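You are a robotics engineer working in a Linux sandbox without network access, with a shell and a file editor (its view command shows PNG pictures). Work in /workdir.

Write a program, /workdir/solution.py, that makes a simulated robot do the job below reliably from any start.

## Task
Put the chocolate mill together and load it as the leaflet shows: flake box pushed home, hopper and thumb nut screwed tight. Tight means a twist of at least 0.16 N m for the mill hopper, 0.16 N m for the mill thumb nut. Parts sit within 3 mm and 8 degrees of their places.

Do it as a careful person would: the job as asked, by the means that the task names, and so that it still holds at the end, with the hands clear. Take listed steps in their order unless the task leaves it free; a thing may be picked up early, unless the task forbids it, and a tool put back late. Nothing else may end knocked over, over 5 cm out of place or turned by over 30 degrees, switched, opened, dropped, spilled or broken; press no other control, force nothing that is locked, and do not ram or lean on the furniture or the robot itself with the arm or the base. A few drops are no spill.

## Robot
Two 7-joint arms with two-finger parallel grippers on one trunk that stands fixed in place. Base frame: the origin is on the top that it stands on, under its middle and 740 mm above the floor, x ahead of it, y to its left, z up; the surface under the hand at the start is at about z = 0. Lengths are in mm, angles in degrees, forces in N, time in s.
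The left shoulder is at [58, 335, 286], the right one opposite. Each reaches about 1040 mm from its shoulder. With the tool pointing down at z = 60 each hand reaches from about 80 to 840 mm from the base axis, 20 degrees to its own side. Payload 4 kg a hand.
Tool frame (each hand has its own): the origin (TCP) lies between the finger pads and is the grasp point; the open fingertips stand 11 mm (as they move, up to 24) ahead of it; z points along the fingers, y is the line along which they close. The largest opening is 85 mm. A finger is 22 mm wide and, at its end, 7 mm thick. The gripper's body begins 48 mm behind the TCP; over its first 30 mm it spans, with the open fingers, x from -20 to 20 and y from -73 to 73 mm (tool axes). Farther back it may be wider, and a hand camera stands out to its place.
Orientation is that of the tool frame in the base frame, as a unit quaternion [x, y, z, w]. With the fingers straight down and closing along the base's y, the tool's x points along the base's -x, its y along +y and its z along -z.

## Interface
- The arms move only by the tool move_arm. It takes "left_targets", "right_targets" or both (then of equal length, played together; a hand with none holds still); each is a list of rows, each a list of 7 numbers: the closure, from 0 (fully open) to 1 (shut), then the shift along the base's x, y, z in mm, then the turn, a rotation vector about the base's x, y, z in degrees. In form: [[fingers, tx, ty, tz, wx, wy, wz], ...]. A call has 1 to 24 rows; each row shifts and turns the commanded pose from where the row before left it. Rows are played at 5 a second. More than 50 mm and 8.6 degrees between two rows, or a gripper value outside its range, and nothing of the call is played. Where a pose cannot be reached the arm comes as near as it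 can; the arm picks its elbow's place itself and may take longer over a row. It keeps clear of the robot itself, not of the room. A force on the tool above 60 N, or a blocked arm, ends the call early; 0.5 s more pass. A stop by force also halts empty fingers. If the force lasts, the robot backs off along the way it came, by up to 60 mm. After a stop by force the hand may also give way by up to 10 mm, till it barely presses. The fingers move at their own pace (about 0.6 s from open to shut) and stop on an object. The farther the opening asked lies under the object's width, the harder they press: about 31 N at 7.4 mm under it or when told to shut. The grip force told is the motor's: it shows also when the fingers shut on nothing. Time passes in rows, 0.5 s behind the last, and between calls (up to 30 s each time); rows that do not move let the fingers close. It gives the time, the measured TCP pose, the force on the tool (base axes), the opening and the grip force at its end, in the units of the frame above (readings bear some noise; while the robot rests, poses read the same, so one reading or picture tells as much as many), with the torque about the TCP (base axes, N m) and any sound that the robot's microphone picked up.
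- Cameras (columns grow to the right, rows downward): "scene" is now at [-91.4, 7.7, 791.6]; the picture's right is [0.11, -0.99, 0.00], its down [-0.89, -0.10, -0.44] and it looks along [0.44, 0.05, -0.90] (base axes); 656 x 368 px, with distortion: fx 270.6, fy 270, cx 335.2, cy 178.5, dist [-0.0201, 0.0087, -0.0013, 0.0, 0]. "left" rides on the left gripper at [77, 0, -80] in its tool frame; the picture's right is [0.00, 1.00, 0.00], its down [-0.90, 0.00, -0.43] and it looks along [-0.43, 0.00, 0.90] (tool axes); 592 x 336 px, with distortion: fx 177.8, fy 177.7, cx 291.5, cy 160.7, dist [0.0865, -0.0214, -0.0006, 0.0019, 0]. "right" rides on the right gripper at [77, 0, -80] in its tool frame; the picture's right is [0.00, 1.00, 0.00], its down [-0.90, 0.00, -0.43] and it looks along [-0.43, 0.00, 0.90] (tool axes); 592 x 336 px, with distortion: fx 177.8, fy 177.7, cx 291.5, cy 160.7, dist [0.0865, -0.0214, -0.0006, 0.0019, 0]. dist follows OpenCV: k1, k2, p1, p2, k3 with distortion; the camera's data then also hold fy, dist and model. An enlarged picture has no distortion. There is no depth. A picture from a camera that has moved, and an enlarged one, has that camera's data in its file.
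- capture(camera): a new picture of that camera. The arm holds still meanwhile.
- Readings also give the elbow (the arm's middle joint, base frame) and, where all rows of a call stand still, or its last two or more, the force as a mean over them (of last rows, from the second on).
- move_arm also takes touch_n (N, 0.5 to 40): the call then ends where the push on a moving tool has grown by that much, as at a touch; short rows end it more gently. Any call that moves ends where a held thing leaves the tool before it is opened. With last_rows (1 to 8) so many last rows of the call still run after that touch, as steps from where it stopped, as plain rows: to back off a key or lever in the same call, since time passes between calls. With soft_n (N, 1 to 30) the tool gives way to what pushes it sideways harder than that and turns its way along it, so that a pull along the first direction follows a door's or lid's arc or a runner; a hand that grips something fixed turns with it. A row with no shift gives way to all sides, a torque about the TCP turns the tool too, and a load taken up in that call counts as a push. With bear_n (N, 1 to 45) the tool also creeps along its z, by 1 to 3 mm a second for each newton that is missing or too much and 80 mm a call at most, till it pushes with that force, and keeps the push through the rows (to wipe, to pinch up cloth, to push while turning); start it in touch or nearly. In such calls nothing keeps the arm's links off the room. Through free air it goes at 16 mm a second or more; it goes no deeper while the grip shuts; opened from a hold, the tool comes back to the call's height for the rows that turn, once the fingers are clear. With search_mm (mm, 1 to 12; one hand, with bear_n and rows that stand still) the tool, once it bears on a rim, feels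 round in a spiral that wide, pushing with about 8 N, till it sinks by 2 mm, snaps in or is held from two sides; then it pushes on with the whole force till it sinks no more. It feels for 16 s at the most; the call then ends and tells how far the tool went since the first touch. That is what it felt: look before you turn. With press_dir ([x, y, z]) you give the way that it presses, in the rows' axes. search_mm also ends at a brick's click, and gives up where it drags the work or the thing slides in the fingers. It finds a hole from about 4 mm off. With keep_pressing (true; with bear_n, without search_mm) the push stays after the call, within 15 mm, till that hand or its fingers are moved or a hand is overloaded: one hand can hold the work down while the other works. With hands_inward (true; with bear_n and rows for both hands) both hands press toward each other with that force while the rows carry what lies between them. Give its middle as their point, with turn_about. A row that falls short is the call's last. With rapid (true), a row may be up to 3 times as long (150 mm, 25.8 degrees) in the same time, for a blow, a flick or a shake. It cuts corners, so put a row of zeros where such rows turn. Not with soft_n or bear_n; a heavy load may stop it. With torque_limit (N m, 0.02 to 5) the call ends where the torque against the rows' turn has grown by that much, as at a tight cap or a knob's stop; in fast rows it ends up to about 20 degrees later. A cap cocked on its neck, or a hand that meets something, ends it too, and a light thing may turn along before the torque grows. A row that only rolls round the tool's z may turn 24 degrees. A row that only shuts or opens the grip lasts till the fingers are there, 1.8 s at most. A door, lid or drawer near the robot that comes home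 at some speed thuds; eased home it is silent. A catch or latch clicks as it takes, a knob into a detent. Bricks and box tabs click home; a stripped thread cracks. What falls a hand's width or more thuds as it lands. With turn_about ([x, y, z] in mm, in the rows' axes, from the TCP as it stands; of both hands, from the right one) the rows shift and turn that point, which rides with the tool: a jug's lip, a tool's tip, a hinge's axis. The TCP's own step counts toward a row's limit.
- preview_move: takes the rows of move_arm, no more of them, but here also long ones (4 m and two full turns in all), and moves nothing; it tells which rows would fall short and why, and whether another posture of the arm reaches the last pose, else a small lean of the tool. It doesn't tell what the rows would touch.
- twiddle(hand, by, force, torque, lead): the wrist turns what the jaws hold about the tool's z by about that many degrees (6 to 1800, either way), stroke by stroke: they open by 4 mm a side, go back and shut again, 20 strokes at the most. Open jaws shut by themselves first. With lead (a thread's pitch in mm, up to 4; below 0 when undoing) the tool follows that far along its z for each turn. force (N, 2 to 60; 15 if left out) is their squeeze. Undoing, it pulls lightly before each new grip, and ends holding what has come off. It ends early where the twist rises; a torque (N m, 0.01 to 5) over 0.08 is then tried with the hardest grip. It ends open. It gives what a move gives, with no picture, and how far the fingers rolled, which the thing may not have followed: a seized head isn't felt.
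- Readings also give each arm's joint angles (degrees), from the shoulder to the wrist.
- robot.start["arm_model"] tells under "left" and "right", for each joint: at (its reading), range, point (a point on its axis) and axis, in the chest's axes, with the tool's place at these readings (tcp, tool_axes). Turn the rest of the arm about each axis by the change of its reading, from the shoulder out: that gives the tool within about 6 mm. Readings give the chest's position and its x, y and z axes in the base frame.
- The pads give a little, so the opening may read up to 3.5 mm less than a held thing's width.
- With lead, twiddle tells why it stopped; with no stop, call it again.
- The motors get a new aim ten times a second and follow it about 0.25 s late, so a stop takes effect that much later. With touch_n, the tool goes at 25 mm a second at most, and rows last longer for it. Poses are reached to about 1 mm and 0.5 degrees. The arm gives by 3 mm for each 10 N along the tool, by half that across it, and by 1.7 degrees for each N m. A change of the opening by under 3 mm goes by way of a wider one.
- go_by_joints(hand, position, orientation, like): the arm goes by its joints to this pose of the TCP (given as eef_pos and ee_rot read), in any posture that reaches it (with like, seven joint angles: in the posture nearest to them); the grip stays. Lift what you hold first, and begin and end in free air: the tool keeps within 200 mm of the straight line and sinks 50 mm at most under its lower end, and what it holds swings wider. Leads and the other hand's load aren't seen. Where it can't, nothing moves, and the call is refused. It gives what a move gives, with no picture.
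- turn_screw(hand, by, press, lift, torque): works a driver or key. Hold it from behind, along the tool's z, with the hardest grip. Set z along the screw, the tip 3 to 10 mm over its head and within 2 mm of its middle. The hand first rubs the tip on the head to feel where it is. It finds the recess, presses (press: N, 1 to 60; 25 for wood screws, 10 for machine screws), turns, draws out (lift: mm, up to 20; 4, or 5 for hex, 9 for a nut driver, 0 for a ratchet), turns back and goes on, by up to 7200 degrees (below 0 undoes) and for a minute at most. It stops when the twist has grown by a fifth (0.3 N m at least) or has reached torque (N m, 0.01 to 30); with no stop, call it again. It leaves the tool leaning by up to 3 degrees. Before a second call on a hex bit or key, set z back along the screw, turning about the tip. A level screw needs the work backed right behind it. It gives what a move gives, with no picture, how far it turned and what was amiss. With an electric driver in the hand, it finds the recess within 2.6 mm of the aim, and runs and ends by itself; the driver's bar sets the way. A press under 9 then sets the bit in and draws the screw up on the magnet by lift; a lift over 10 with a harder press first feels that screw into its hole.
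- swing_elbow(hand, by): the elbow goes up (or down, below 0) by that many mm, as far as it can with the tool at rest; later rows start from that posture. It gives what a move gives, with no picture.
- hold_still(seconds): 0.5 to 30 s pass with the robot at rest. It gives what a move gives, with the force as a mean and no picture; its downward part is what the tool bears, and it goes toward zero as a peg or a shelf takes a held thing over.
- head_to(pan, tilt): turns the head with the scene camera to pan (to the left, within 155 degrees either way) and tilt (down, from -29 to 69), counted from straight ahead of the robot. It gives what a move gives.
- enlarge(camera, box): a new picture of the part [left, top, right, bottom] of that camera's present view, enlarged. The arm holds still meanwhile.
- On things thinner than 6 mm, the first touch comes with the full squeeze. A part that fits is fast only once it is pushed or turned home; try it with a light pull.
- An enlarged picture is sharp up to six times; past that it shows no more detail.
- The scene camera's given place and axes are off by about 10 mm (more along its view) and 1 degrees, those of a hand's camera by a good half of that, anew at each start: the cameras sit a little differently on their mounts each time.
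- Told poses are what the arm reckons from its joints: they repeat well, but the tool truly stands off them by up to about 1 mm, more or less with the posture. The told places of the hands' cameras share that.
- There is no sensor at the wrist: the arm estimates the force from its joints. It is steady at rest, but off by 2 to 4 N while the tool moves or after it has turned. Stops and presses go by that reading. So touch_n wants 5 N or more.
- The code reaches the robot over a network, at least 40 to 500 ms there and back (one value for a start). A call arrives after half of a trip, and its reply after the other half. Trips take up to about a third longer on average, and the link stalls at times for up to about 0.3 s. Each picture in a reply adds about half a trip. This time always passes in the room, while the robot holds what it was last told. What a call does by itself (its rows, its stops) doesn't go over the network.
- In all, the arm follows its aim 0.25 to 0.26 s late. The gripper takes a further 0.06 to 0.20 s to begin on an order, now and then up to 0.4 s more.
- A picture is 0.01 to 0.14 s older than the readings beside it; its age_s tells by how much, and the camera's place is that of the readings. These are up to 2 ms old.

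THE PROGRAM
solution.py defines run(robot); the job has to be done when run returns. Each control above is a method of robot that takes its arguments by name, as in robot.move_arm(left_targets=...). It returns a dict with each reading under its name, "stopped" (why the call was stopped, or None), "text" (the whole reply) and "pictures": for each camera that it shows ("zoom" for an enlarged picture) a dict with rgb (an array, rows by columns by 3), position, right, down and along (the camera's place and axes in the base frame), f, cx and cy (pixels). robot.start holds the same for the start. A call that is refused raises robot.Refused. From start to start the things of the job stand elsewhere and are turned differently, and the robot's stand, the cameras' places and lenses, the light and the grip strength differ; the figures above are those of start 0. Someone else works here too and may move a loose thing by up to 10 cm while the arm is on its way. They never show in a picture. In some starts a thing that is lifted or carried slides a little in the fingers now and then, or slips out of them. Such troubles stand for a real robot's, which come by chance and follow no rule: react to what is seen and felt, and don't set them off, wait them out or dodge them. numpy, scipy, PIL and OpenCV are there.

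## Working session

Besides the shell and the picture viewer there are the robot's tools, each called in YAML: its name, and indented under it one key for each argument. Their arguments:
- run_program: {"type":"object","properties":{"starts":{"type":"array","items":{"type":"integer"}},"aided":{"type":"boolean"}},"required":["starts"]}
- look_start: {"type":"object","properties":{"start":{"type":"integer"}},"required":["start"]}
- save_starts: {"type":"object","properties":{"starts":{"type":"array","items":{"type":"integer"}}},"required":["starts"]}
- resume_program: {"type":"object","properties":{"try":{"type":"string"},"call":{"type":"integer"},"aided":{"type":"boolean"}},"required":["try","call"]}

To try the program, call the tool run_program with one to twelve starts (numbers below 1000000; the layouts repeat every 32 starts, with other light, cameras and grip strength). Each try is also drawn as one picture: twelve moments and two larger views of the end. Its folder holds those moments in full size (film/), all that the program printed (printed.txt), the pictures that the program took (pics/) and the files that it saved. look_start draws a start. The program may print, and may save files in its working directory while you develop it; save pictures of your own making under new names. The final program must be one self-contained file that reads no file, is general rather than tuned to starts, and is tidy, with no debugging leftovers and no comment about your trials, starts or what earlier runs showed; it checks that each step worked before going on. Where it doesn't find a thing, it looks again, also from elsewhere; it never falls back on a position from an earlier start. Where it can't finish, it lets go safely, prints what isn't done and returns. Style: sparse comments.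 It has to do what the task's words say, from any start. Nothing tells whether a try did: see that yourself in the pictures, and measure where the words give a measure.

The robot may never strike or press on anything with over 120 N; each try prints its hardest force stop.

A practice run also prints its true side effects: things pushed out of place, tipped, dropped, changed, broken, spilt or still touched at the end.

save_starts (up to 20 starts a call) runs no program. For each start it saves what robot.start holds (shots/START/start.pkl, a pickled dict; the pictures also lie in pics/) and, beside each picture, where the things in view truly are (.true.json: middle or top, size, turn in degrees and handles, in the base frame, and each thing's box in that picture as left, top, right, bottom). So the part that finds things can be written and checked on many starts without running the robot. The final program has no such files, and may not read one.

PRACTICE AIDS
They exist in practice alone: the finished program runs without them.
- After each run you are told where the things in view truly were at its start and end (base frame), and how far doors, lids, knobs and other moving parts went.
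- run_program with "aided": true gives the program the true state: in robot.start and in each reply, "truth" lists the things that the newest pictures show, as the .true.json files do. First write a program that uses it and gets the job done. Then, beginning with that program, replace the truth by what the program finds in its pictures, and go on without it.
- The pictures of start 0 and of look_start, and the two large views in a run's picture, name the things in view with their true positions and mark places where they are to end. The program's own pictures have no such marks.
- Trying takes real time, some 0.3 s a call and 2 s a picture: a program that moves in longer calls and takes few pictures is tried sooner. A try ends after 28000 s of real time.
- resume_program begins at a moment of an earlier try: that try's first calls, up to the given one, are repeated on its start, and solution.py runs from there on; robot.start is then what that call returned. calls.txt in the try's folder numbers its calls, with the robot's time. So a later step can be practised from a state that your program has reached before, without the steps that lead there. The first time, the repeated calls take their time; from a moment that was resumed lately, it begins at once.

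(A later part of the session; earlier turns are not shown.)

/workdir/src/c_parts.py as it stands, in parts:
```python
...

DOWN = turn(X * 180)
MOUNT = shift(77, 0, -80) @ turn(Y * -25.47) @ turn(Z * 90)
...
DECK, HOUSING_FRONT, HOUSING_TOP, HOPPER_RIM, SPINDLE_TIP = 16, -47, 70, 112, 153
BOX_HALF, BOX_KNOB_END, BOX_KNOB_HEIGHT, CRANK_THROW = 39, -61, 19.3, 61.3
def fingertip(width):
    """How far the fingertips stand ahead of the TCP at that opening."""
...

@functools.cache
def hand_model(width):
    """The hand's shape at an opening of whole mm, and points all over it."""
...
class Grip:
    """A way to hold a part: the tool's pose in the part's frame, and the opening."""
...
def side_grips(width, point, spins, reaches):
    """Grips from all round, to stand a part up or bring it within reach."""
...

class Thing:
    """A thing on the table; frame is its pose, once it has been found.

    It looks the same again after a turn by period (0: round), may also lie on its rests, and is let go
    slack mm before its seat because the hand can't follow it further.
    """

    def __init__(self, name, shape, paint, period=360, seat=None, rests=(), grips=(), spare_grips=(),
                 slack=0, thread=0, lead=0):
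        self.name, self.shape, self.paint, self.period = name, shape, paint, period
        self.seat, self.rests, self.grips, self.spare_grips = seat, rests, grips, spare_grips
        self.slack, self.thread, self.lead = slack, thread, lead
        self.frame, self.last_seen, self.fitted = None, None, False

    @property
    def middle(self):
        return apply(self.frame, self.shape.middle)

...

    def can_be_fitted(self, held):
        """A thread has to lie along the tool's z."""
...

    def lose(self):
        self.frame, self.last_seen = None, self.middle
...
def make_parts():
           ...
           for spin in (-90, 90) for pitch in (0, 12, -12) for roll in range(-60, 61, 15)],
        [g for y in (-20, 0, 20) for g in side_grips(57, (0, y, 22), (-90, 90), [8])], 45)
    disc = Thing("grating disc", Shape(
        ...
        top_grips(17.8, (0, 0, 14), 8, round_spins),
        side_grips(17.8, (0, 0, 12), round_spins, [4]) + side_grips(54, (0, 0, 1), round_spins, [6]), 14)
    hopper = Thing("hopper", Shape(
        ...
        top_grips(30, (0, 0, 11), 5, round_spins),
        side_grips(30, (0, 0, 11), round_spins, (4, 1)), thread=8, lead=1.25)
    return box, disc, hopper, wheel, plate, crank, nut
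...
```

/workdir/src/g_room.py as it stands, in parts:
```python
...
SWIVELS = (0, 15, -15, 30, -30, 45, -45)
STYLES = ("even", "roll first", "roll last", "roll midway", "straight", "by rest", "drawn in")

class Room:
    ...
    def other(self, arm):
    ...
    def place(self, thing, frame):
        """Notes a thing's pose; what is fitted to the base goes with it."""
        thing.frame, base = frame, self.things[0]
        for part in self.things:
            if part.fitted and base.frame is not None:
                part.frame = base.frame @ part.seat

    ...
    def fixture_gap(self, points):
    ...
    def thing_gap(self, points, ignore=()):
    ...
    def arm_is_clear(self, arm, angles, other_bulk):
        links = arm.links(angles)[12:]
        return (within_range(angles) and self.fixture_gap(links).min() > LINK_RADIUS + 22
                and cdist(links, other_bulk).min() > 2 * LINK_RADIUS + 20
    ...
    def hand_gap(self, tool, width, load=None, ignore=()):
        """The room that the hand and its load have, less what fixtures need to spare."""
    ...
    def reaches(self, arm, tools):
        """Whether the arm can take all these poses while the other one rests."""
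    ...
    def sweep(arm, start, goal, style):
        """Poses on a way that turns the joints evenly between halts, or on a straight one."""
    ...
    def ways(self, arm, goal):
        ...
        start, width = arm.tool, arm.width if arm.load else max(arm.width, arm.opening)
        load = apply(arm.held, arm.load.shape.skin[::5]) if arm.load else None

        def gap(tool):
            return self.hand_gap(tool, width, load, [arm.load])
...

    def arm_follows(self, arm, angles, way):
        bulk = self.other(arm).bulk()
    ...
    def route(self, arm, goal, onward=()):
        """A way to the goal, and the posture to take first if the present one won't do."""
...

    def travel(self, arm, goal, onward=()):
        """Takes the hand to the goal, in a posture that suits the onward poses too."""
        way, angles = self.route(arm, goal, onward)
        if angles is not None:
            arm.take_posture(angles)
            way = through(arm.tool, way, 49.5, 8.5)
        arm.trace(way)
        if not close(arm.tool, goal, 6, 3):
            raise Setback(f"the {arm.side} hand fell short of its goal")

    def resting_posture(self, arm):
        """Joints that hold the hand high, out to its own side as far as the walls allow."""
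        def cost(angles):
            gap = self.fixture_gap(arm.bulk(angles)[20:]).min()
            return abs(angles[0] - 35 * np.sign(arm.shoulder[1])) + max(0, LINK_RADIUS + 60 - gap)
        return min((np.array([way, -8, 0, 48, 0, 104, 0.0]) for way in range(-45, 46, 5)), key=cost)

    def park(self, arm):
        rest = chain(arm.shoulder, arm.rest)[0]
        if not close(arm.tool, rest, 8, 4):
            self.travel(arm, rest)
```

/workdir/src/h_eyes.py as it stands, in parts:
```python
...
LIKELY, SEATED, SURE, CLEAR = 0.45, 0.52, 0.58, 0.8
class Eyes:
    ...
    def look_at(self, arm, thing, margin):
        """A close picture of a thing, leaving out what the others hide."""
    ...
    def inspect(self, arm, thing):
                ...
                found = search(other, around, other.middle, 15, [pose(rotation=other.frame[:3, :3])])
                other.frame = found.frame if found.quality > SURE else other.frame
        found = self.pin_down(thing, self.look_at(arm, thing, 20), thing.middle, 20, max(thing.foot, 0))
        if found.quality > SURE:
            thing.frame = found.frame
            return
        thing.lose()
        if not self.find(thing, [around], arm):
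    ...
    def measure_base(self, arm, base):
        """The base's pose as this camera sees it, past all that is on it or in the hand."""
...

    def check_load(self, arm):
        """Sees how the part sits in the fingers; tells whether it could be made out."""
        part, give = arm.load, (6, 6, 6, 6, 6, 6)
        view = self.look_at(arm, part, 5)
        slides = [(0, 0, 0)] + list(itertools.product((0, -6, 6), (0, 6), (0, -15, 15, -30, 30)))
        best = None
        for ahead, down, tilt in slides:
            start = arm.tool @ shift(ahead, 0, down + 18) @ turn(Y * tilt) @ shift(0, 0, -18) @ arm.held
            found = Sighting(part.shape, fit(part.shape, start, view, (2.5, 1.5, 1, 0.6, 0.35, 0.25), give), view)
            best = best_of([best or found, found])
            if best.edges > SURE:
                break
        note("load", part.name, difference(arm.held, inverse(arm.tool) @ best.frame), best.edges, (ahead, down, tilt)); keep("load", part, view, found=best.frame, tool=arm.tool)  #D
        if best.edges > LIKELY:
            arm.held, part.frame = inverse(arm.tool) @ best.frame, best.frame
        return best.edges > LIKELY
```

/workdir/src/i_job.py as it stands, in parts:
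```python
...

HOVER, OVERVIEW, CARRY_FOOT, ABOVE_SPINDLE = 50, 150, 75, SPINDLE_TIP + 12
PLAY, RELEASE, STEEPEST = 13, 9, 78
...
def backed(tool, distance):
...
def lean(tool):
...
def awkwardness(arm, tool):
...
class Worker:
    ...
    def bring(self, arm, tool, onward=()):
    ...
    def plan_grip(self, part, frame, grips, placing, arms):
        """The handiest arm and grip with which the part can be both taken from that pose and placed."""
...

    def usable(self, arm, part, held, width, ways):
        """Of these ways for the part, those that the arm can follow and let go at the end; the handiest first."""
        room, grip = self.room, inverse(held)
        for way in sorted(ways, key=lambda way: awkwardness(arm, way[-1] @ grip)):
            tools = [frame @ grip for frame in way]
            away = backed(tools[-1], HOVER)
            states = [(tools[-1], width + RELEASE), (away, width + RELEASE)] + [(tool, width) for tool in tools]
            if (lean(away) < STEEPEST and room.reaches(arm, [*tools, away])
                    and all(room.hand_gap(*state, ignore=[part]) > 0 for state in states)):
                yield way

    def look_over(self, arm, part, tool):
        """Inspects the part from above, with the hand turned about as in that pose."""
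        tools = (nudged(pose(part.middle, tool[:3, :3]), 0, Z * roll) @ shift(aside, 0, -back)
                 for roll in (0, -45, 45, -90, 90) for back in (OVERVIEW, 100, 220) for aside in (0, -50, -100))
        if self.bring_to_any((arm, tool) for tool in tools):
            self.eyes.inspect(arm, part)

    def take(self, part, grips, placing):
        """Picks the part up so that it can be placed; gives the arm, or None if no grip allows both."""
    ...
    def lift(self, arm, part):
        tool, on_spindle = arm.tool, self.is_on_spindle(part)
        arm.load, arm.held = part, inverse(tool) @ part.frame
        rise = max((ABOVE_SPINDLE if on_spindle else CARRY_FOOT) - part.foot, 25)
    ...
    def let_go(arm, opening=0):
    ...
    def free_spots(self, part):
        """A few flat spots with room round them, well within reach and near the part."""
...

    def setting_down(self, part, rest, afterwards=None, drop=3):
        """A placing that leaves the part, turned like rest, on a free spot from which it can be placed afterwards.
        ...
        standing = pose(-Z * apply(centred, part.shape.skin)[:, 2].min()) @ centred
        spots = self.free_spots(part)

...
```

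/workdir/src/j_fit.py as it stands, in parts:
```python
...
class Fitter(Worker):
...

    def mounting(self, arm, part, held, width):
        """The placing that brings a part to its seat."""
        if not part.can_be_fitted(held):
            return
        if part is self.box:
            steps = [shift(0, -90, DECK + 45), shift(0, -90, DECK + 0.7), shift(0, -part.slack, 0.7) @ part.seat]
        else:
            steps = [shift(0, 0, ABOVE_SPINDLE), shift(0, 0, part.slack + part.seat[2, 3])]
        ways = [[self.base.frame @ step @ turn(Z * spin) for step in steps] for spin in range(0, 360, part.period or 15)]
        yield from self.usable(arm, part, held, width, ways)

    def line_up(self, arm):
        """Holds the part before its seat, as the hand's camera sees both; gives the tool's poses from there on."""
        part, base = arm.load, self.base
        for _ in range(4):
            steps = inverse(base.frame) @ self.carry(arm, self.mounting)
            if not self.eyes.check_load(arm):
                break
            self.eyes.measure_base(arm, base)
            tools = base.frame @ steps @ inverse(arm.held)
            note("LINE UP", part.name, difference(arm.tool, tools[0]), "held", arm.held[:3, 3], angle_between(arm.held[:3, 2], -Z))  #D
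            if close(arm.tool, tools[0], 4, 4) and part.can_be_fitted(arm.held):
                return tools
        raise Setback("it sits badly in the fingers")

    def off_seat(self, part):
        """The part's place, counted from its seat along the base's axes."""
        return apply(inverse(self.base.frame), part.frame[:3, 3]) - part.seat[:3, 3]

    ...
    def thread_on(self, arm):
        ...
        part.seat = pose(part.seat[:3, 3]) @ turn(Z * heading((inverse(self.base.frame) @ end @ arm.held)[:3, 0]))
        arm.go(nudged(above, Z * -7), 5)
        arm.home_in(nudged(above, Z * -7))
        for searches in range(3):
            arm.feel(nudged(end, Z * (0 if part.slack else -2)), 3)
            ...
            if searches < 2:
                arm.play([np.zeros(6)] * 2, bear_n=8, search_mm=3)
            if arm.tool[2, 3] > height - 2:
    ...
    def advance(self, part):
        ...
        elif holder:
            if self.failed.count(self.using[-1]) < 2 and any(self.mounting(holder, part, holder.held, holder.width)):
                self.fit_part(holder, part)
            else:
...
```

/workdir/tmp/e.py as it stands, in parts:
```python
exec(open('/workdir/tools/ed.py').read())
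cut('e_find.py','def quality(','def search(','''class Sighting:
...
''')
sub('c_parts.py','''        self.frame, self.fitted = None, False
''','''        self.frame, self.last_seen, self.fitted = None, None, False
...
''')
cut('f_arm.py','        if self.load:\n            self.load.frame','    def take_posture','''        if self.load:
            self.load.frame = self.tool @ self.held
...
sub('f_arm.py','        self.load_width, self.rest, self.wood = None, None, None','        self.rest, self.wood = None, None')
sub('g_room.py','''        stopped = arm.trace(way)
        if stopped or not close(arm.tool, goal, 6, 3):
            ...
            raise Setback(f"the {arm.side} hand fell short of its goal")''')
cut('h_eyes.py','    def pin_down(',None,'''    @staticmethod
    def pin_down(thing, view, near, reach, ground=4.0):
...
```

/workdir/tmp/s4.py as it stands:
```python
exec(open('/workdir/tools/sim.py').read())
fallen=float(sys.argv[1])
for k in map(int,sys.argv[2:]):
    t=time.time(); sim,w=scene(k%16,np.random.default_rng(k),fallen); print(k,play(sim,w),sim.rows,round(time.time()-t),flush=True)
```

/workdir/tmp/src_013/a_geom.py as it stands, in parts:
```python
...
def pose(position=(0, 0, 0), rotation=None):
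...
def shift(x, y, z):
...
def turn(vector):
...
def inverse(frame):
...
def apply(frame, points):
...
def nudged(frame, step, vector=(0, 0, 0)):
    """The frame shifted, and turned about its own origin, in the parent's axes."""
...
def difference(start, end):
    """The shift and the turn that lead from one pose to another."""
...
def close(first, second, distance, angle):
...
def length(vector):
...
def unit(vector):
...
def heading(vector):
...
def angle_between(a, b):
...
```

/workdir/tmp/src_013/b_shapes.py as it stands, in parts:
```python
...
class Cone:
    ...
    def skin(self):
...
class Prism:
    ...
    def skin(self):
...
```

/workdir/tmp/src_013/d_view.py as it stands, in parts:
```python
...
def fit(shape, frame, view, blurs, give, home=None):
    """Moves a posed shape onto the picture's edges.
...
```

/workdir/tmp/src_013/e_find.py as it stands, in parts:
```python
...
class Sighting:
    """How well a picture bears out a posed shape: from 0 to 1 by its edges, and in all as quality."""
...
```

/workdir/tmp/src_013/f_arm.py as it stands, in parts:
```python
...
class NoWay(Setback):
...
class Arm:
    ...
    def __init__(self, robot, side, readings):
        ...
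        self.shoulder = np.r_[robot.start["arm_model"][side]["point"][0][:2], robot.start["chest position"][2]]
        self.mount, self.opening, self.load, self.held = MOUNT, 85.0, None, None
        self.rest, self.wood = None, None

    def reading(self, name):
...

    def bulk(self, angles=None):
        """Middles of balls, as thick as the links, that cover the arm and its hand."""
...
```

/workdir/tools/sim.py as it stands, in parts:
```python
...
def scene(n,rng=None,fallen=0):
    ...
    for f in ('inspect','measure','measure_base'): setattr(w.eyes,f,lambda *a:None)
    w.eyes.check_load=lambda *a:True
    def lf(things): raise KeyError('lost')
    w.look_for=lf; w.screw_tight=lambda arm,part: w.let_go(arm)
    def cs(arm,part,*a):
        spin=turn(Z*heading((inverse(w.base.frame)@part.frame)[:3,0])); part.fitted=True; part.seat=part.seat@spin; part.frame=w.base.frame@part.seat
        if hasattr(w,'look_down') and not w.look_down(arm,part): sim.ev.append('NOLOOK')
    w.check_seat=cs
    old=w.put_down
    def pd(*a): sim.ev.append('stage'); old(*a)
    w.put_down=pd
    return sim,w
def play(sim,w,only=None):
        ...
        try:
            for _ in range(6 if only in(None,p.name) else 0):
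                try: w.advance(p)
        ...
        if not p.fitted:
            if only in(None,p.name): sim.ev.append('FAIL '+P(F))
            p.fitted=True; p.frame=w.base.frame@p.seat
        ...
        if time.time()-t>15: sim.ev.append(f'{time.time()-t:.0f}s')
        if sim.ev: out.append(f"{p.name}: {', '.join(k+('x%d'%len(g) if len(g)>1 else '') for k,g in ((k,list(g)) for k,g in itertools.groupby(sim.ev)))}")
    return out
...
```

```bash
cd /workdir && python3 - <<'E'
exec(open('tools/ed.py').read())
# parts
cut('c_parts.py','class Thing:','    @property\n    def middle','''class Thing:
    """A thing on the table; frame is its pose, once it has been found.

    It looks the same again after a turn by period (0: round), may also lie on its rests, rights itself from
    a lean of topple, and is let go slack mm before its seat because the hand can't follow it further.
    """

    def __init__(self, name, shape, paint, period=360, seat=None, rests=(), grips=(), spare_grips=(),
                 slack=0, thread=0, lead=0, topple=30):
        self.name, self.shape, self.paint, self.period = name, shape, paint, period
        self.seat, self.rests, self.grips, self.spare_grips = seat, rests, grips, spare_grips
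        self.slack, self.thread, self.lead, self.topple = slack, thread, lead, topple
        self.frame, self.last_seen, self.fitted = None, None, False

''')
cut('c_parts.py','    def can_be_fitted','    def lose','''    def sway(self, held, width):
        """Points in the tool's frame that it may get to by sliding and turning between the fingers."""
        return np.concatenate([apply(slid(held, width, 0, 12, tilt), self.shape.skin[::23])
                               for tilt in range(-90, 91, 30)])

    def sag(self, tool, held, width):
        """How much lower it may come to hang."""
        return apply(tool @ held, self.shape.skin[::23])[:, 2].min() - apply(tool, self.sway(held, width))[:, 2].min()

''')
sub('c_parts.py','''@functools.cache
def hand_model''','''def slid(held, width, aside, outward, tilt):
    """A part's pose in the tool's frame after it has slid and turned between the pads."""
    pinch = fingertip(width) - 6
    return shift(aside, 0, pinch + outward) @ turn(Y * tilt) @ shift(0, 0, -pinch) @ held


@functools.cache
def hand_model''')
sub('c_parts.py','''        [g for y in (-20, 0, 20) for g in side_grips(57, (0, y, 22), (-90, 90), [8])], 45)''',
'''        [grip for y in (-20, 0, 20) for grip in side_grips(57, (0, y, 20), (-90, 90), [7])]
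        + [Grip(17.4, (0, -54, BOX_KNOB_HEIGHT), spin, pitch, 7, roll, 6)
           for spin in (-90, 90) for pitch in range(-60, 61, 20) for roll in range(-180, 180, 15)], 45)''')
sub('c_parts.py','''side_grips(54, (0, 0, 1), round_spins, [6]), 14)''','''side_grips(54, (0, 0, 1), round_spins, [6]), 14, topple=60)''')
sub('c_parts.py','''        side_grips(30, (0, 0, 11), round_spins, (4, 1)), thread=8''','''        side_grips(30, (0, 0, 9.7), round_spins, (3, 0, -1.5)), thread=8''')
# arm
sub('f_arm.py','''        self.mount, self.opening, self.load, self.held = MOUNT, 85.0, None, None
        self.rest, self.wood = None, None
''','''        self.mount, self.opening, self.rest, self.wood = MOUNT, 85.0, None, None
        self.load, self.held, self.firm = None, None, False
''')
sub('f_arm.py','''    def bulk(''','''    def bulk(''')
# room
sub('g_room.py','''self.fixture_gap(links).min() > LINK_RADIUS + 22''','''(self.fixture_gap(links) > LINK_ROOM).all()''')
sub('g_room.py','''STYLES = ''','''LINK_ROOM = np.interp(range(28), (0, 6, 9, 14), (70, 92, 92, 70))  # along the arm; the elbow is thickest
STYLES = ''')
cut('g_room.py','        def gap(tool):','    def arm_follows','''        sway = arm.load.sway(arm.held, width) if arm.load else None
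        needs = [min(14, self.hand_gap(end, width, load, [arm.load]) - 2) for end in (start, goal)]

        def is_clear(tool):
            away = np.array([length(tool[:2, 3] - end[:2, 3]) for end in (start, goal)])
            if arm.load and away.min() > 15 and self.thing_gap(apply(tool, sway), [arm.load]) < 3:
                return False
            return self.hand_gap(tool, width, load, [arm.load]) > min(14, *needs + 0.15 * away)

        lowest = min(start[2, 3], goal[2, 3])
        heights = [lowest] + [height for height in (130, 180, 230, 280, 340, 400) if height > lowest + 15]
        for style, height in itertools.product(STYLES, heights):
            high_start, high_goal = (nudged(end, Z * max(0, height - end[2, 3])) for end in (start, goal))
            way = straight(start, high_start) if height > start[2, 3] else []
            way += self.sweep(arm, high_start, high_goal, style)
            way += straight(high_goal, goal, 35) if height > goal[2, 3] else []
            if all(map(is_clear, through(start, way, 17, 5))):
                yield way

''')
sub('g_room.py','''if arm.load else None

        sway''','''if arm.load else None
        sway''')
cut('g_room.py','    def travel(','    def resting_posture','''    def travel(self, arm, goal, onward=()):
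        """Takes the hand to the goal, in a posture that suits the onward poses too.

        The arm picks its elbow's place itself, so the rest of the way is checked again after each stretch.
        """
        for _ in range(4):
            way, angles = self.route(arm, goal, onward)
            if angles is not None:
                arm.take_posture(angles)
            while self.arm_follows(arm, arm.angles, way + through(goal, onward)):
                if not way:
                    return
                stretch, way = way[:12], way[12:]
                arm.trace(through(arm.tool, stretch, 49.5, 8.5))
                if not close(arm.tool, stretch[-1], 6, 3):
                    raise Setback(f"the {arm.side} hand fell short of its goal")
            note("REPLAN", arm.side, len(way), arm.angles)  #D
        raise NoWay(f"the {arm.side} elbow strays")

''')
sub('g_room.py','''        thing.frame, base = frame, self.things[0]
''','''        thing.frame, base = frame, self.things[0]
        if thing.is_loose:
            thing.frame = nudged(frame, Z * max(0, -thing.foot))
''')
# eyes
sub('h_eyes.py','''                other.frame = found.frame if found.quality > SURE else other.frame
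''','''                room.place(other, found.frame if found.quality > SURE else other.frame)
''')
sub('h_eyes.py','''            thing.frame = found.frame
            return
        thing.lose()''','''            return room.place(thing, found.frame)
        thing.lose()''')
cut('h_eyes.py','    def check_load',None,'''    def check_load(self, arm):
        """Sees how the part sits in the fingers. A grip in which it has turned is not trusted again."""
        part, give, best = arm.load, (6, 6, 6, 6, 6, 6), None
        view = self.look_at(arm, part, 5)
        for tilt, outward, aside in itertools.product(sorted(range(-90, 91, 15), key=abs), (0, 6, 12), (0, -6, 6)):
            start = arm.tool @ slid(arm.held, arm.width, aside, outward, tilt)
            found = Sighting(part.shape, fit(part.shape, start, view, (2.5, 1.5, 1, 0.6, 0.35, 0.25), give), view)
            best = max(best or found, found, key=lambda sighting: sighting.edges)
            if best.edges > SURE:
                break
        note("load", part.name, difference(arm.held, inverse(arm.tool) @ best.frame), best.edges, (aside, outward, tilt)); keep("load", part, view, found=best.frame, tool=arm.tool)  #D
        arm.firm = arm.firm and best.edges > SEATED and close(part.frame, best.frame, 15, 12)
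        if best.edges > SEATED:
            arm.held, part.frame = inverse(arm.tool) @ best.frame, best.frame


''')
# worker
sub('i_job.py','''HOVER, OVERVIEW, CARRY_FOOT, ABOVE_SPINDLE = 50, 150, 75, SPINDLE_TIP + 12''','''HOVER, OVERVIEW, ABOVE_TABLE, ABOVE_SPINDLE = 50, 150, 30, SPINDLE_TIP + 9''')
cut('i_job.py','    def usable(','    def look_over','''    def usable(self, arm, part, held, width, ways):
        """Of these ways, those that the arm can follow and let go at the end; the handiest first.

        Each gets a start so high that the part would be clear even if it had sagged.
        """
        room, grip = self.room, inverse(held)
        sag = part.sag(ways[0][0] @ grip, held, width)
        for way in sorted(ways, key=lambda way: awkwardness(arm, way[-1] @ grip)):
            way = [nudged(way[0], Z * sag), *way]
            tools = [frame @ grip for frame in way]
            away = backed(tools[-1], HOVER)
            states = [(tools[-1], width + RELEASE), (away, width + RELEASE)] + [(tool, width) for tool in tools]
            if (lean(away) < STEEPEST and room.reaches(arm, [*tools, away])
                    and all(room.hand_gap(*state, ignore=[part]) > 0 for state in states)):
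                yield way

''')
cut('i_job.py','''        arm.load, arm.held = part, inverse(tool) @ part.frame''','''        lifts =''','''        arm.load, arm.held, arm.firm = part, inverse(tool) @ part.frame, True
        rise = ABOVE_SPINDLE - part.foot if on_spindle else ABOVE_TABLE + part.sag(tool, arm.held, arm.width)
''')
cut('i_job.py','    def setting_down(',None,'''    def setting_down(self, part, rest, drop, afterwards=None):
        """A placing that leaves the part, turned like rest, on a free spot from which it can be placed afterwards.

        Where the hand would meet the table, the part is let go leaning, or up to drop mm above the spot.
        """
        spots, topple = self.free_spots(part), part.topple if rest is UPRIGHT else 10

        def standing(turning):
            centred = turning @ pose(-part.shape.middle)
            return pose(-Z * apply(centred, part.shape.skin)[:, 2].min()) @ centred

        @functools.cache
        def is_useful(number, spin):
            frame = pose(spots[number]) @ turn(Z * spin) @ standing(rest)
            return not afterwards or self.plan_grip(part, frame, part.grips, afterwards, self.arms)[0]

        def release(held, width):
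            pointing = (rest @ inverse(held))[:3, 2]
            for tilt in range(0, topple + 1, 10):
                frame = standing(turn(unit(np.cross(pointing, -Z)) * tilt) @ rest)
                above = max(0, 2 - apply(frame @ inverse(held), hand_model(round(width + RELEASE))[1])[:, 2].min(),
                            2 - apply(frame @ inverse(held), hand_model(round(width))[1])[:, 2].min())
                if above < drop and lean(frame @ inverse(held)) < STEEPEST:
                    return nudged(frame, Z * above)
            return None

        def placing(arm, _, held, width):
            frame = release(held, width)
            for number, spot in enumerate(() if frame is None else spots):
                ends = [pose(spot) @ turn(Z * spin) @ frame for spin in range(0, 360, 30)]
                for way in self.usable(arm, part, held, width, [[nudged(end, Z * ABOVE_TABLE), end] for end in ends]):
                    if is_useful(number, round(heading((way[-1] @ inverse(frame))[:3, 0])) % (part.period or 1)):
                        yield way
        return placing

    def set_out(self, arm, placing):
        """Takes the load to the start of a way; gives that way."""
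        for way in itertools.islice(placing(arm, arm.load, arm.held, arm.width), 16):
            tools = [frame @ inverse(arm.held) for frame in way]
            with contextlib.suppress(NoWay):
                self.bring(arm, tools[0], tools[1:])
                return way
        raise NoWay(f"the {arm.side} hand can't place it as it holds it")

    def carry(self, arm, placing):
        """Takes the load to the start of a way and sees that it is there; gives the rest of that way."""
        for _ in range(3):
            way = self.set_out(arm, placing)
            self.eyes.check_load(arm)
            if close(arm.load.frame, way[0], 4.5, 4.5):
                return way[1:]
        raise Setback("it keeps sliding in the fingers")

    def put_down(self, arm, placing):
        end = self.carry(arm, placing)[-1] @ inverse(arm.held)
        if arm.feel(nudged(end, Z * 10)) < 2.5:
            arm.feel(nudged(end, -Z), 2)
        self.let_go(arm)

    def put_away(self, arm):
        """Puts down what the hand holds, on whichever side it can."""
        part = arm.load
        for drop, rest in itertools.product((8, 20), (UPRIGHT, *part.rests, pose(rotation=part.frame[:3, :3]))):
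            with contextlib.suppress(NoWay):
                return self.put_down(arm, self.setting_down(part, rest, drop))
        arm.feel(nudged(arm.tool, -Z * part.foot))
        self.let_go(arm)

    def rearrange(self, part, afterwards):
        """Stands the part upright where it is easier to take, or at least turns it nearer to upright."""
        tilt = angle_between(part.frame[:3, 2], Z)
        goals = [(UPRIGHT, 3, afterwards), (UPRIGHT, 10, afterwards), (UPRIGHT, 10)]
        goals += [(rest, 6) for rest in part.rests if angle_between(rest[:3, 2], Z) < tilt - 20]
        for goal in goals:
            placing = self.setting_down(part, *goal)
            if arm := self.take(part, part.spare_grips, placing):
                return self.put_down(arm, placing)
        part.lose()
        raise Setback("no hand can get at it")


''')
sub('c_parts.py','DOWN = turn(X * 180)','UPRIGHT, DOWN = np.eye(4), turn(X * 180)')
# fitter
cut('j_fit.py','    def mounting(','    def off_seat','''    def mounting(self, arm, part, held, width):
        """The placing that brings a part to its seat; a thread has to lie along the tool's z."""
        askew = angle_between(held[:3, 2], -Z)
        if part is self.box:
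            steps = [shift(0, -90, DECK + 25), shift(0, -90, DECK + 0.7), shift(0, -part.slack, 0.7) @ part.seat]
        elif askew > 20 or part.thread and (askew > 4 or length(held[:2, 3]) > 2.5):
            return
        else:
            steps = [shift(0, 0, ABOVE_SPINDLE), shift(0, 0, part.slack + part.seat[2, 3])]
        ways = [[self.base.frame @ step @ turn(Z * spin) for step in steps] for spin in range(0, 360, part.period or 15)]
        yield from self.usable(arm, part, held, width, ways)

    def line_up(self, arm):
        """Holds the part before its seat, as the hand's camera sees both; gives the tool's poses from there on."""
        base = self.base
        for _ in range(4):
            steps = inverse(base.frame) @ self.carry(arm, self.mounting) @ inverse(arm.held)
            if not arm.firm:
                raise Setback("it sits badly in the fingers")
            planned = base.frame
            self.eyes.measure_base(arm, base)
            note("LINE UP", arm.load.name, difference(planned, base.frame), "held", arm.held[:3, 3], angle_between(arm.held[:3, 2], -Z))  #D
            if close(planned, base.frame, 4, 4):
                arm.go(base.frame @ steps[0], 12)
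                return base.frame @ steps
        raise Setback("the base keeps moving")

''')
sub('j_fit.py','''        arm.go(nudged(above, Z * -7), 5)
        arm.home_in(nudged(above, Z * -7))
''','''        arm.home_in(above)
''')
sub('j_fit.py','''bear_n=8, search_mm=3)''','''bear_n=8, search_mm=3, press_dir=[0, 0, -1])''')
sub('j_fit.py','''            if self.failed.count(self.using[-1]) < 2 and any(self.mounting(holder, part, holder.held, holder.width)):
''','''            trusted = holder.firm and self.failed.count(self.using[-1]) < 2
            if trusted and any(self.mounting(holder, part, holder.held, holder.width)):
''')
E
sed -i 's/w.eyes.check_load=lambda \*a:True/w.eyes.check_load=lambda *a:None/' tools/sim.py
python3 - <<'E'
exec(open('/workdir/tools/ed.py').read())
f='/workdir/tools/sim.py'
sub(f,'''    def lf(things): raise KeyError('lost')
''','''    def lf(things):
        for t in things: t.frame=t._old
    for t in room.things:
        def lose(t=t): t._old=t.frame; t.frame,t.last_seen=None,None
        t.lose=lose
''')
sub(f,'''    def pd(*a): sim.ev.append('stage'); old(*a)
''','''    def pd(arm,pl):
        p=arm.load; old(arm,pl); up=p.frame[2,:3]; tilt=angle_between(up,Z)
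        def tgt(r): return r[2,:3] if p.period==360 else unit(np.r_[unit(up[:2])*length(r[2,:2]),r[2,2]])
        u=Z if tilt<p.topple+2 else min((tgt(r) for r in p.rests),key=lambda u:angle_between(u,up))
        wu=p.frame[:3,:3]@u; R=turn(unit(np.cross(wu,Z))*angle_between(wu,Z))@pose(rotation=p.frame[:3,:3])
        p.frame=rest_on(room,p,p.middle[:2],R); sim.ev.append(f'stage{tilt:.0f}' if tilt>1 else 'stage')
''')
sub(f,"'FAIL '+P(F)","'FAIL '+P(F)")
sub(f,'''if sim.ev: out.append(f"{p.name}:''','''if sim.ev: out.append(f"{p.name.split()[-1]}{angle_between(F[:3,2],Z):.0f}:''')
E
export OMP_NUM_THREADS=1; (timeout 550 python3 tmp/s1.py 0 1 2 3 4 5 6 7 > tmp/o1 2>&1 & timeout 550 python3 tmp/s1.py 8 9 10 11 12 13 14 15 > tmp/o2 2>&1; wait); cat tmp/o1 tmp/o2; (timeout 400 python3 tmp/s4.py 1 0 1 2 3  > tmp/o1 2>&1 & timeout 400 python3 tmp/s4.py 1 8 9 10 11 > tmp/o2 2>&1; wait); cat tmp/o1 tmp/o2
```

```text
0 ['hopper0: stage', 'wheel0: stage'] 805 11
1 [] 737 6
2 ['plate0: stage'] 685 8
3 [] 644 6
4 ['disc0: stage'] 878 12
5 ['plate0: stage'] 769 8
6 ['crank0: stage'] 700 8
7 ['disc0: stage', 'hopper0: stage', 'plate0: stage', 'nut0: stage'] 987 18
8 ['wheel0: stage'] 849 11
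9 ['plate0: stage', 'crank0: stage'] 894 12
10 ['hopper0: stage', 'crank0: stage'] 868 15
11 [] 636 6
12 [] 675 6
13 ['plate0: stage'] 698 8
14 ['plate0: stage', 'crank0: stage'] 906 14
15 ['disc0: stage'] 783 8
0 ['box90: stage30', 'disc138: stage50', 'hopper180: no hand can get at itx2, FAIL [100.  217.   47.5] yaw -141.6 tilt 180.0', 'wheel90: stage20', 'plate107: stage20', 'crank86: stage30', 'nut90: stage30'] 1136 27
1 ['box180: stage100, stage30', 'disc180: stage148, stage50', 'hopper180: stage99, stage', 'wheel90: stage20', 'plate107: stage20', 'crank86: stage10', 'nut90: stage10'] 1464 28
2 ['disc138: stage40', 'hopper180: stage90, stage', 'wheel90: stage', 'plate107: stage20', 'crank86: stage30', 'nut180: no hand can get at itx2, FAIL [143.   174.    15.15] yaw -132.1 tilt 180.0'] 1130 21
3 ['box180: stage100, stage20', 'disc180: stage138, stage50', 'hopper180: no hand can get at itx2, FAIL [348.  297.   55.5] yaw 172.5 tilt 180.0', 'wheel90: stage', 'plate107: stage20', 'crank155: no hand can get at itx2, FAIL [ 440.79 -258.23   67.84] yaw 31.2 tilt 155.0', 'nut90: stage10'] 1148 30
8 ['disc180: stage138, stage50', 'hopper90: stage20', 'wheel90: stage', 'plate107: stage30', 'crank86: stage10', 'nut90: stage10'] 1304 25
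9 ['made room', 'box90: stage20,  can get there to pushx5, FAIL [158.03 -58.99  38.4 ] yaw 103.3 tilt 90.0', 'disc180: stage144, stage40', 'hopper90: stage', 'wheel90: stage', 'plate107: stage20', 'crank86: no hand can get at itx2, FAIL [ 170.43 -281.58   18.19] yaw -61.0 tilt 86.0', 'nut180: stage100, stage30, 16s'] 1319 48
10 ['box90: stage20, lace it as it holds itx2, stage, lace it as it holds itx2, FAIL [255.89 294.4   38.4 ] yaw 74.8 tilt 90.0, 47s', 'disc138: stage50, stage, 34s', 'hopper90: stage', 'wheel90: lace it as it holds it, stage90, stage, 20s', 'plate107: stage20', 'crank86: stage10', 'nut180: stage100, stage10'] 1576 117
11 ['disc138: no hand can get at itx2, FAIL [644.34 505.48  19.42] yaw 53.3 tilt 138.0', 'hopper180: stage90, stage', 'wheel90: stage', 'plate107: stage20', 'crank155: no hand can get at itx2, FAIL [186.18 -26.44  67.84] yaw -80.9 tilt 155.0', 'nut90: stage30'] 896 21
```

```bash
cd /workdir && python3 - <<'E'
exec(open('tools/ed.py').read())
sub('c_parts.py','''may also lie on its rests, rights itself from
    a lean of topple, and is let go slack mm before its seat because the hand can't follow it further.''','''may also lie on its rests, and is let go
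    slack mm before its seat because the hand can't follow it further.''')
sub('c_parts.py',', topple=30','');sub('c_parts.py',', topple=60','');sub('c_parts.py','self.lead, self.topple = slack, thread, lead, topple','self.lead = slack, thread, lead')
sub('i_job.py','def setting_down(self, part, rest, drop, afterwards=None):','def setting_down(self, part, rest, topple, drop, afterwards=None):')
sub('i_job.py','the part is let go leaning, or up to drop mm above the spot.','the part is let go leaning by up to topple, and up to drop mm high.')
sub('i_job.py','spots, topple = self.free_spots(part), part.topple if rest is UPRIGHT else 10','spots = self.free_spots(part)')
sub('i_job.py','self.setting_down(part, rest, drop))','self.setting_down(part, rest, 30, drop))')
cut('i_job.py','''        goals = [(UPRIGHT, 3''','''            placing = self.setting_down(part, *goal)''','''        goals = [(UPRIGHT, 10, 3, afterwards), (UPRIGHT, 30, 10, afterwards), (UPRIGHT, 30, 10)]
        goals += [(rest, topple, 8) for topple in (10, 30) for rest in part.rests
                  if angle_between(rest[:3, 2], Z) < tilt - 20]
        for goal in [*goals, (UPRIGHT, 50, 10), (UPRIGHT, 70, 15)]:
''')
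sub('/workdir/tools/sim.py','tilt<p.topple+2',"tilt<(75 if p.name in('grating disc','crank') else 48)")
sub('/workdir/tools/sim.py','range(6 if only','range(10 if only')
E
cat > tmp/s5.py <<'E'
exec(open('/workdir/tools/sim.py').read())
k=int(sys.argv[2]); sim,w=scene(k%16,np.random.default_rng(k),float(sys.argv[1])); room=w.room
old=room.route; cnt=[0]
def route(arm,goal,onward=()):
    try: return old(arm,goal,onward)
    except NoWay:
        cnt[0]+=1
        if cnt[0]>3: raise
        print('NOWAY',arm.side,P(arm.tool),arm.angles.round(),'->',P(goal),posture(arm.shoulder,goal).round(),arm.load and arm.load.name)
        ws=list(room.ways(arm,goal)); print('  ways',len(ws))
        for way in ws[::max(1,len(ws)//4)]:
            q=arm.angles; b=room.other(arm).bulk()
            for i,f in enumerate(way+through(goal,onward)):
                q=follow(arm.shoulder,q,f)
                if not room.arm_is_clear(arm,q,b): print('   ',i,len(way),why(room,arm,q,b)); break
        raise
room.route=route
print(play(sim,w,sys.argv[3]))
E
export OMP_NUM_THREADS=1; (timeout 400 python3 tmp/s5.py 1 10 'flake box'  > tmp/o1 2>&1 & timeout 400 python3 tmp/s4.py 1 0 2 3 9 11 > tmp/o2 2>&1; wait); cat tmp/o1 tmp/o2
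```

```text
['box90: stage10, 26s']
0 ['box90: stage10', 'disc138: stage50', 'hopper180: stage60, stage10', 'wheel90: stage20', 'plate107: stage10', 'crank86: stage10', 'nut90: stage10'] 1385 29
2 ['disc138: stage40', 'hopper180: stage90, stage', 'wheel90: stage', 'plate107: stage20', 'crank86: stage10', 'nut180: no hand can get at itx2, FAIL [143.   174.    15.15] yaw -132.1 tilt 180.0'] 1126 23
3 ['box180: stage100, stage10', 'disc180: stage138, stage50', 'hopper180: stage116, stage', 'wheel90: stage', 'plate107: stage20', 'crank155: stage112, stage10', 'nut90: stage10'] 1675 36
9 ['made room', 'box90: stage30,  can get there to pushx9, FAIL [158.03 -58.99  38.4 ] yaw 103.3 tilt 90.0, 16s', 'disc180: stage144, stage40', 'hopper90: stage', 'wheel90: stage', 'plate107: stage20', 'crank86: lace it as it holds it, stage86, stage10', 'nut180: stage90, stage10'] 1667 51
11 ['disc138: stage60', 'hopper180: stage90, stage', 'wheel90: stage', 'plate107: stage10', 'crank155: stage107, stage', 'nut90: stage10'] 1252 19
```

```bash
cd /workdir && ls && wc -l src/* && cat tools/build.py && cat tools/dev.py && ls runs | tail -20
```

```text
pics
runs
shots
solution.py
src
start0
tmp
tools
   85 src/a_geom.py
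  127 src/b_shapes.py
  200 src/c_parts.py
  192 src/d_view.py
  208 src/e_find.py
  171 src/f_arm.py
  190 src/g_room.py
  204 src/h_eyes.py
  328 src/i_job.py
  287 src/j_fit.py
 1992 total
import sys,glob,re
src=''.join(open(f).read() for f in sorted(glob.glob('/workdir/src/*.py')))
if len(sys.argv)==1: src=''.join(l for l in src.splitlines(True) if not l.rstrip().endswith('#D'))
open('/workdir/solution.py','w').write((src+'\n\n'+''.join(open(f).read() for f in sys.argv[1:])).rstrip()+'\n')
import pickle as _pk, time as _time, traceback as _tb
_out=[]; _log=[]; _state={'clock':0,'truth':{}}
np.set_printoptions(precision=2,suppress=True,linewidth=200)
def note(*a): _out.append(f"{_state['clock']:6.1f} "+' '.join(f'{v:.2f}' if isinstance(v,float) else str(v) for v in a))
def P(T): return 'None' if T is None else f"{T[:3,3]} yaw {heading(T[:3,0]):.1f} tilt {angle_between(T[:3,2],Z):.1f}"
def keep(tag,thing,view,**k):
    _log.append(dict(kind='keep',tag=tag,name=thing.name,frame=thing.frame,cam=view.frame,wood=view.wood,pic=_state['pic'],call=_state['call'],**k))
class Rec:
    def __init__(s,r): s.r=r; s.start=r.start; s.Refused=r.Refused; s.n=0; _log.append(dict(kind='start',reply=r.start))
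    def __getattr__(s,name):
        def f(**k):
            s.n+=1; t=_time.time()
            try: r=getattr(s.r,name)(**k)
            except s.Refused as e: note('   #',s.n,name,'REFUSED',e); _log.append(dict(kind='refused',name=name,args=k,text=str(e))); raise
            _state['clock']=r.get('clock',_state['clock']); _state['call']=s.n
            if r.get('pictures'): _state['pic']=len(_log)
            _log.append(dict(kind='call',n=s.n,name=name,args=k,reply=r,real=_time.time()-t))
            h=k.get('hand') or ('left' if 'left_targets' in k else 'right' if 'right_targets' in k else None)
            if h:
                ex=[l[:110] for l in r['text'].split('\n') if not l.startswith(('clock','left_','right_','chest','head','left joints','right joints','truth'))]
                o={a:b for a,b in k.items() if a not in('left_targets','right_targets','hand','position','orientation','like')}
                note('   #',s.n,name[:4],h[0],len(k.get(h+'_targets',[])),o or '',r[h+'_eef_pos'],'F',r[h+'_wrist_force'],'Mz',r[h+'_moment'][2],'w',r[h+'_grip_width'],r[h+'_grasp_force'],'J',np.round(r[h+'_joint angles']).astype(int).tolist(),ex or '')
            return r
        return f
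_run=run
def run(robot):
    t=_time.time(); c=_time.process_time()
    try: _run(Rec(robot))
    except Exception: note(_tb.format_exc()); print(_tb.format_exc()[-700:])
    finally:
        print('real',round(_time.time()-t),'cpu',round(_time.process_time()-c),'began',_time.strftime('%H:%M:%S',_time.gmtime(t)))
        open('out.txt','w').write('\n'.join(_out)+'\n'); _pk.dump(_log,open('log.pkl','wb'))
008_start8
009_start8
010_start12
010_start3
010_start8
010_start9
011_start9
012_start3
013_start0
013_start1
013_start10
013_start2
013_start5
013_start7
014_start1
014_start10
014_start3
014_start4
014_start6
014_start7
```

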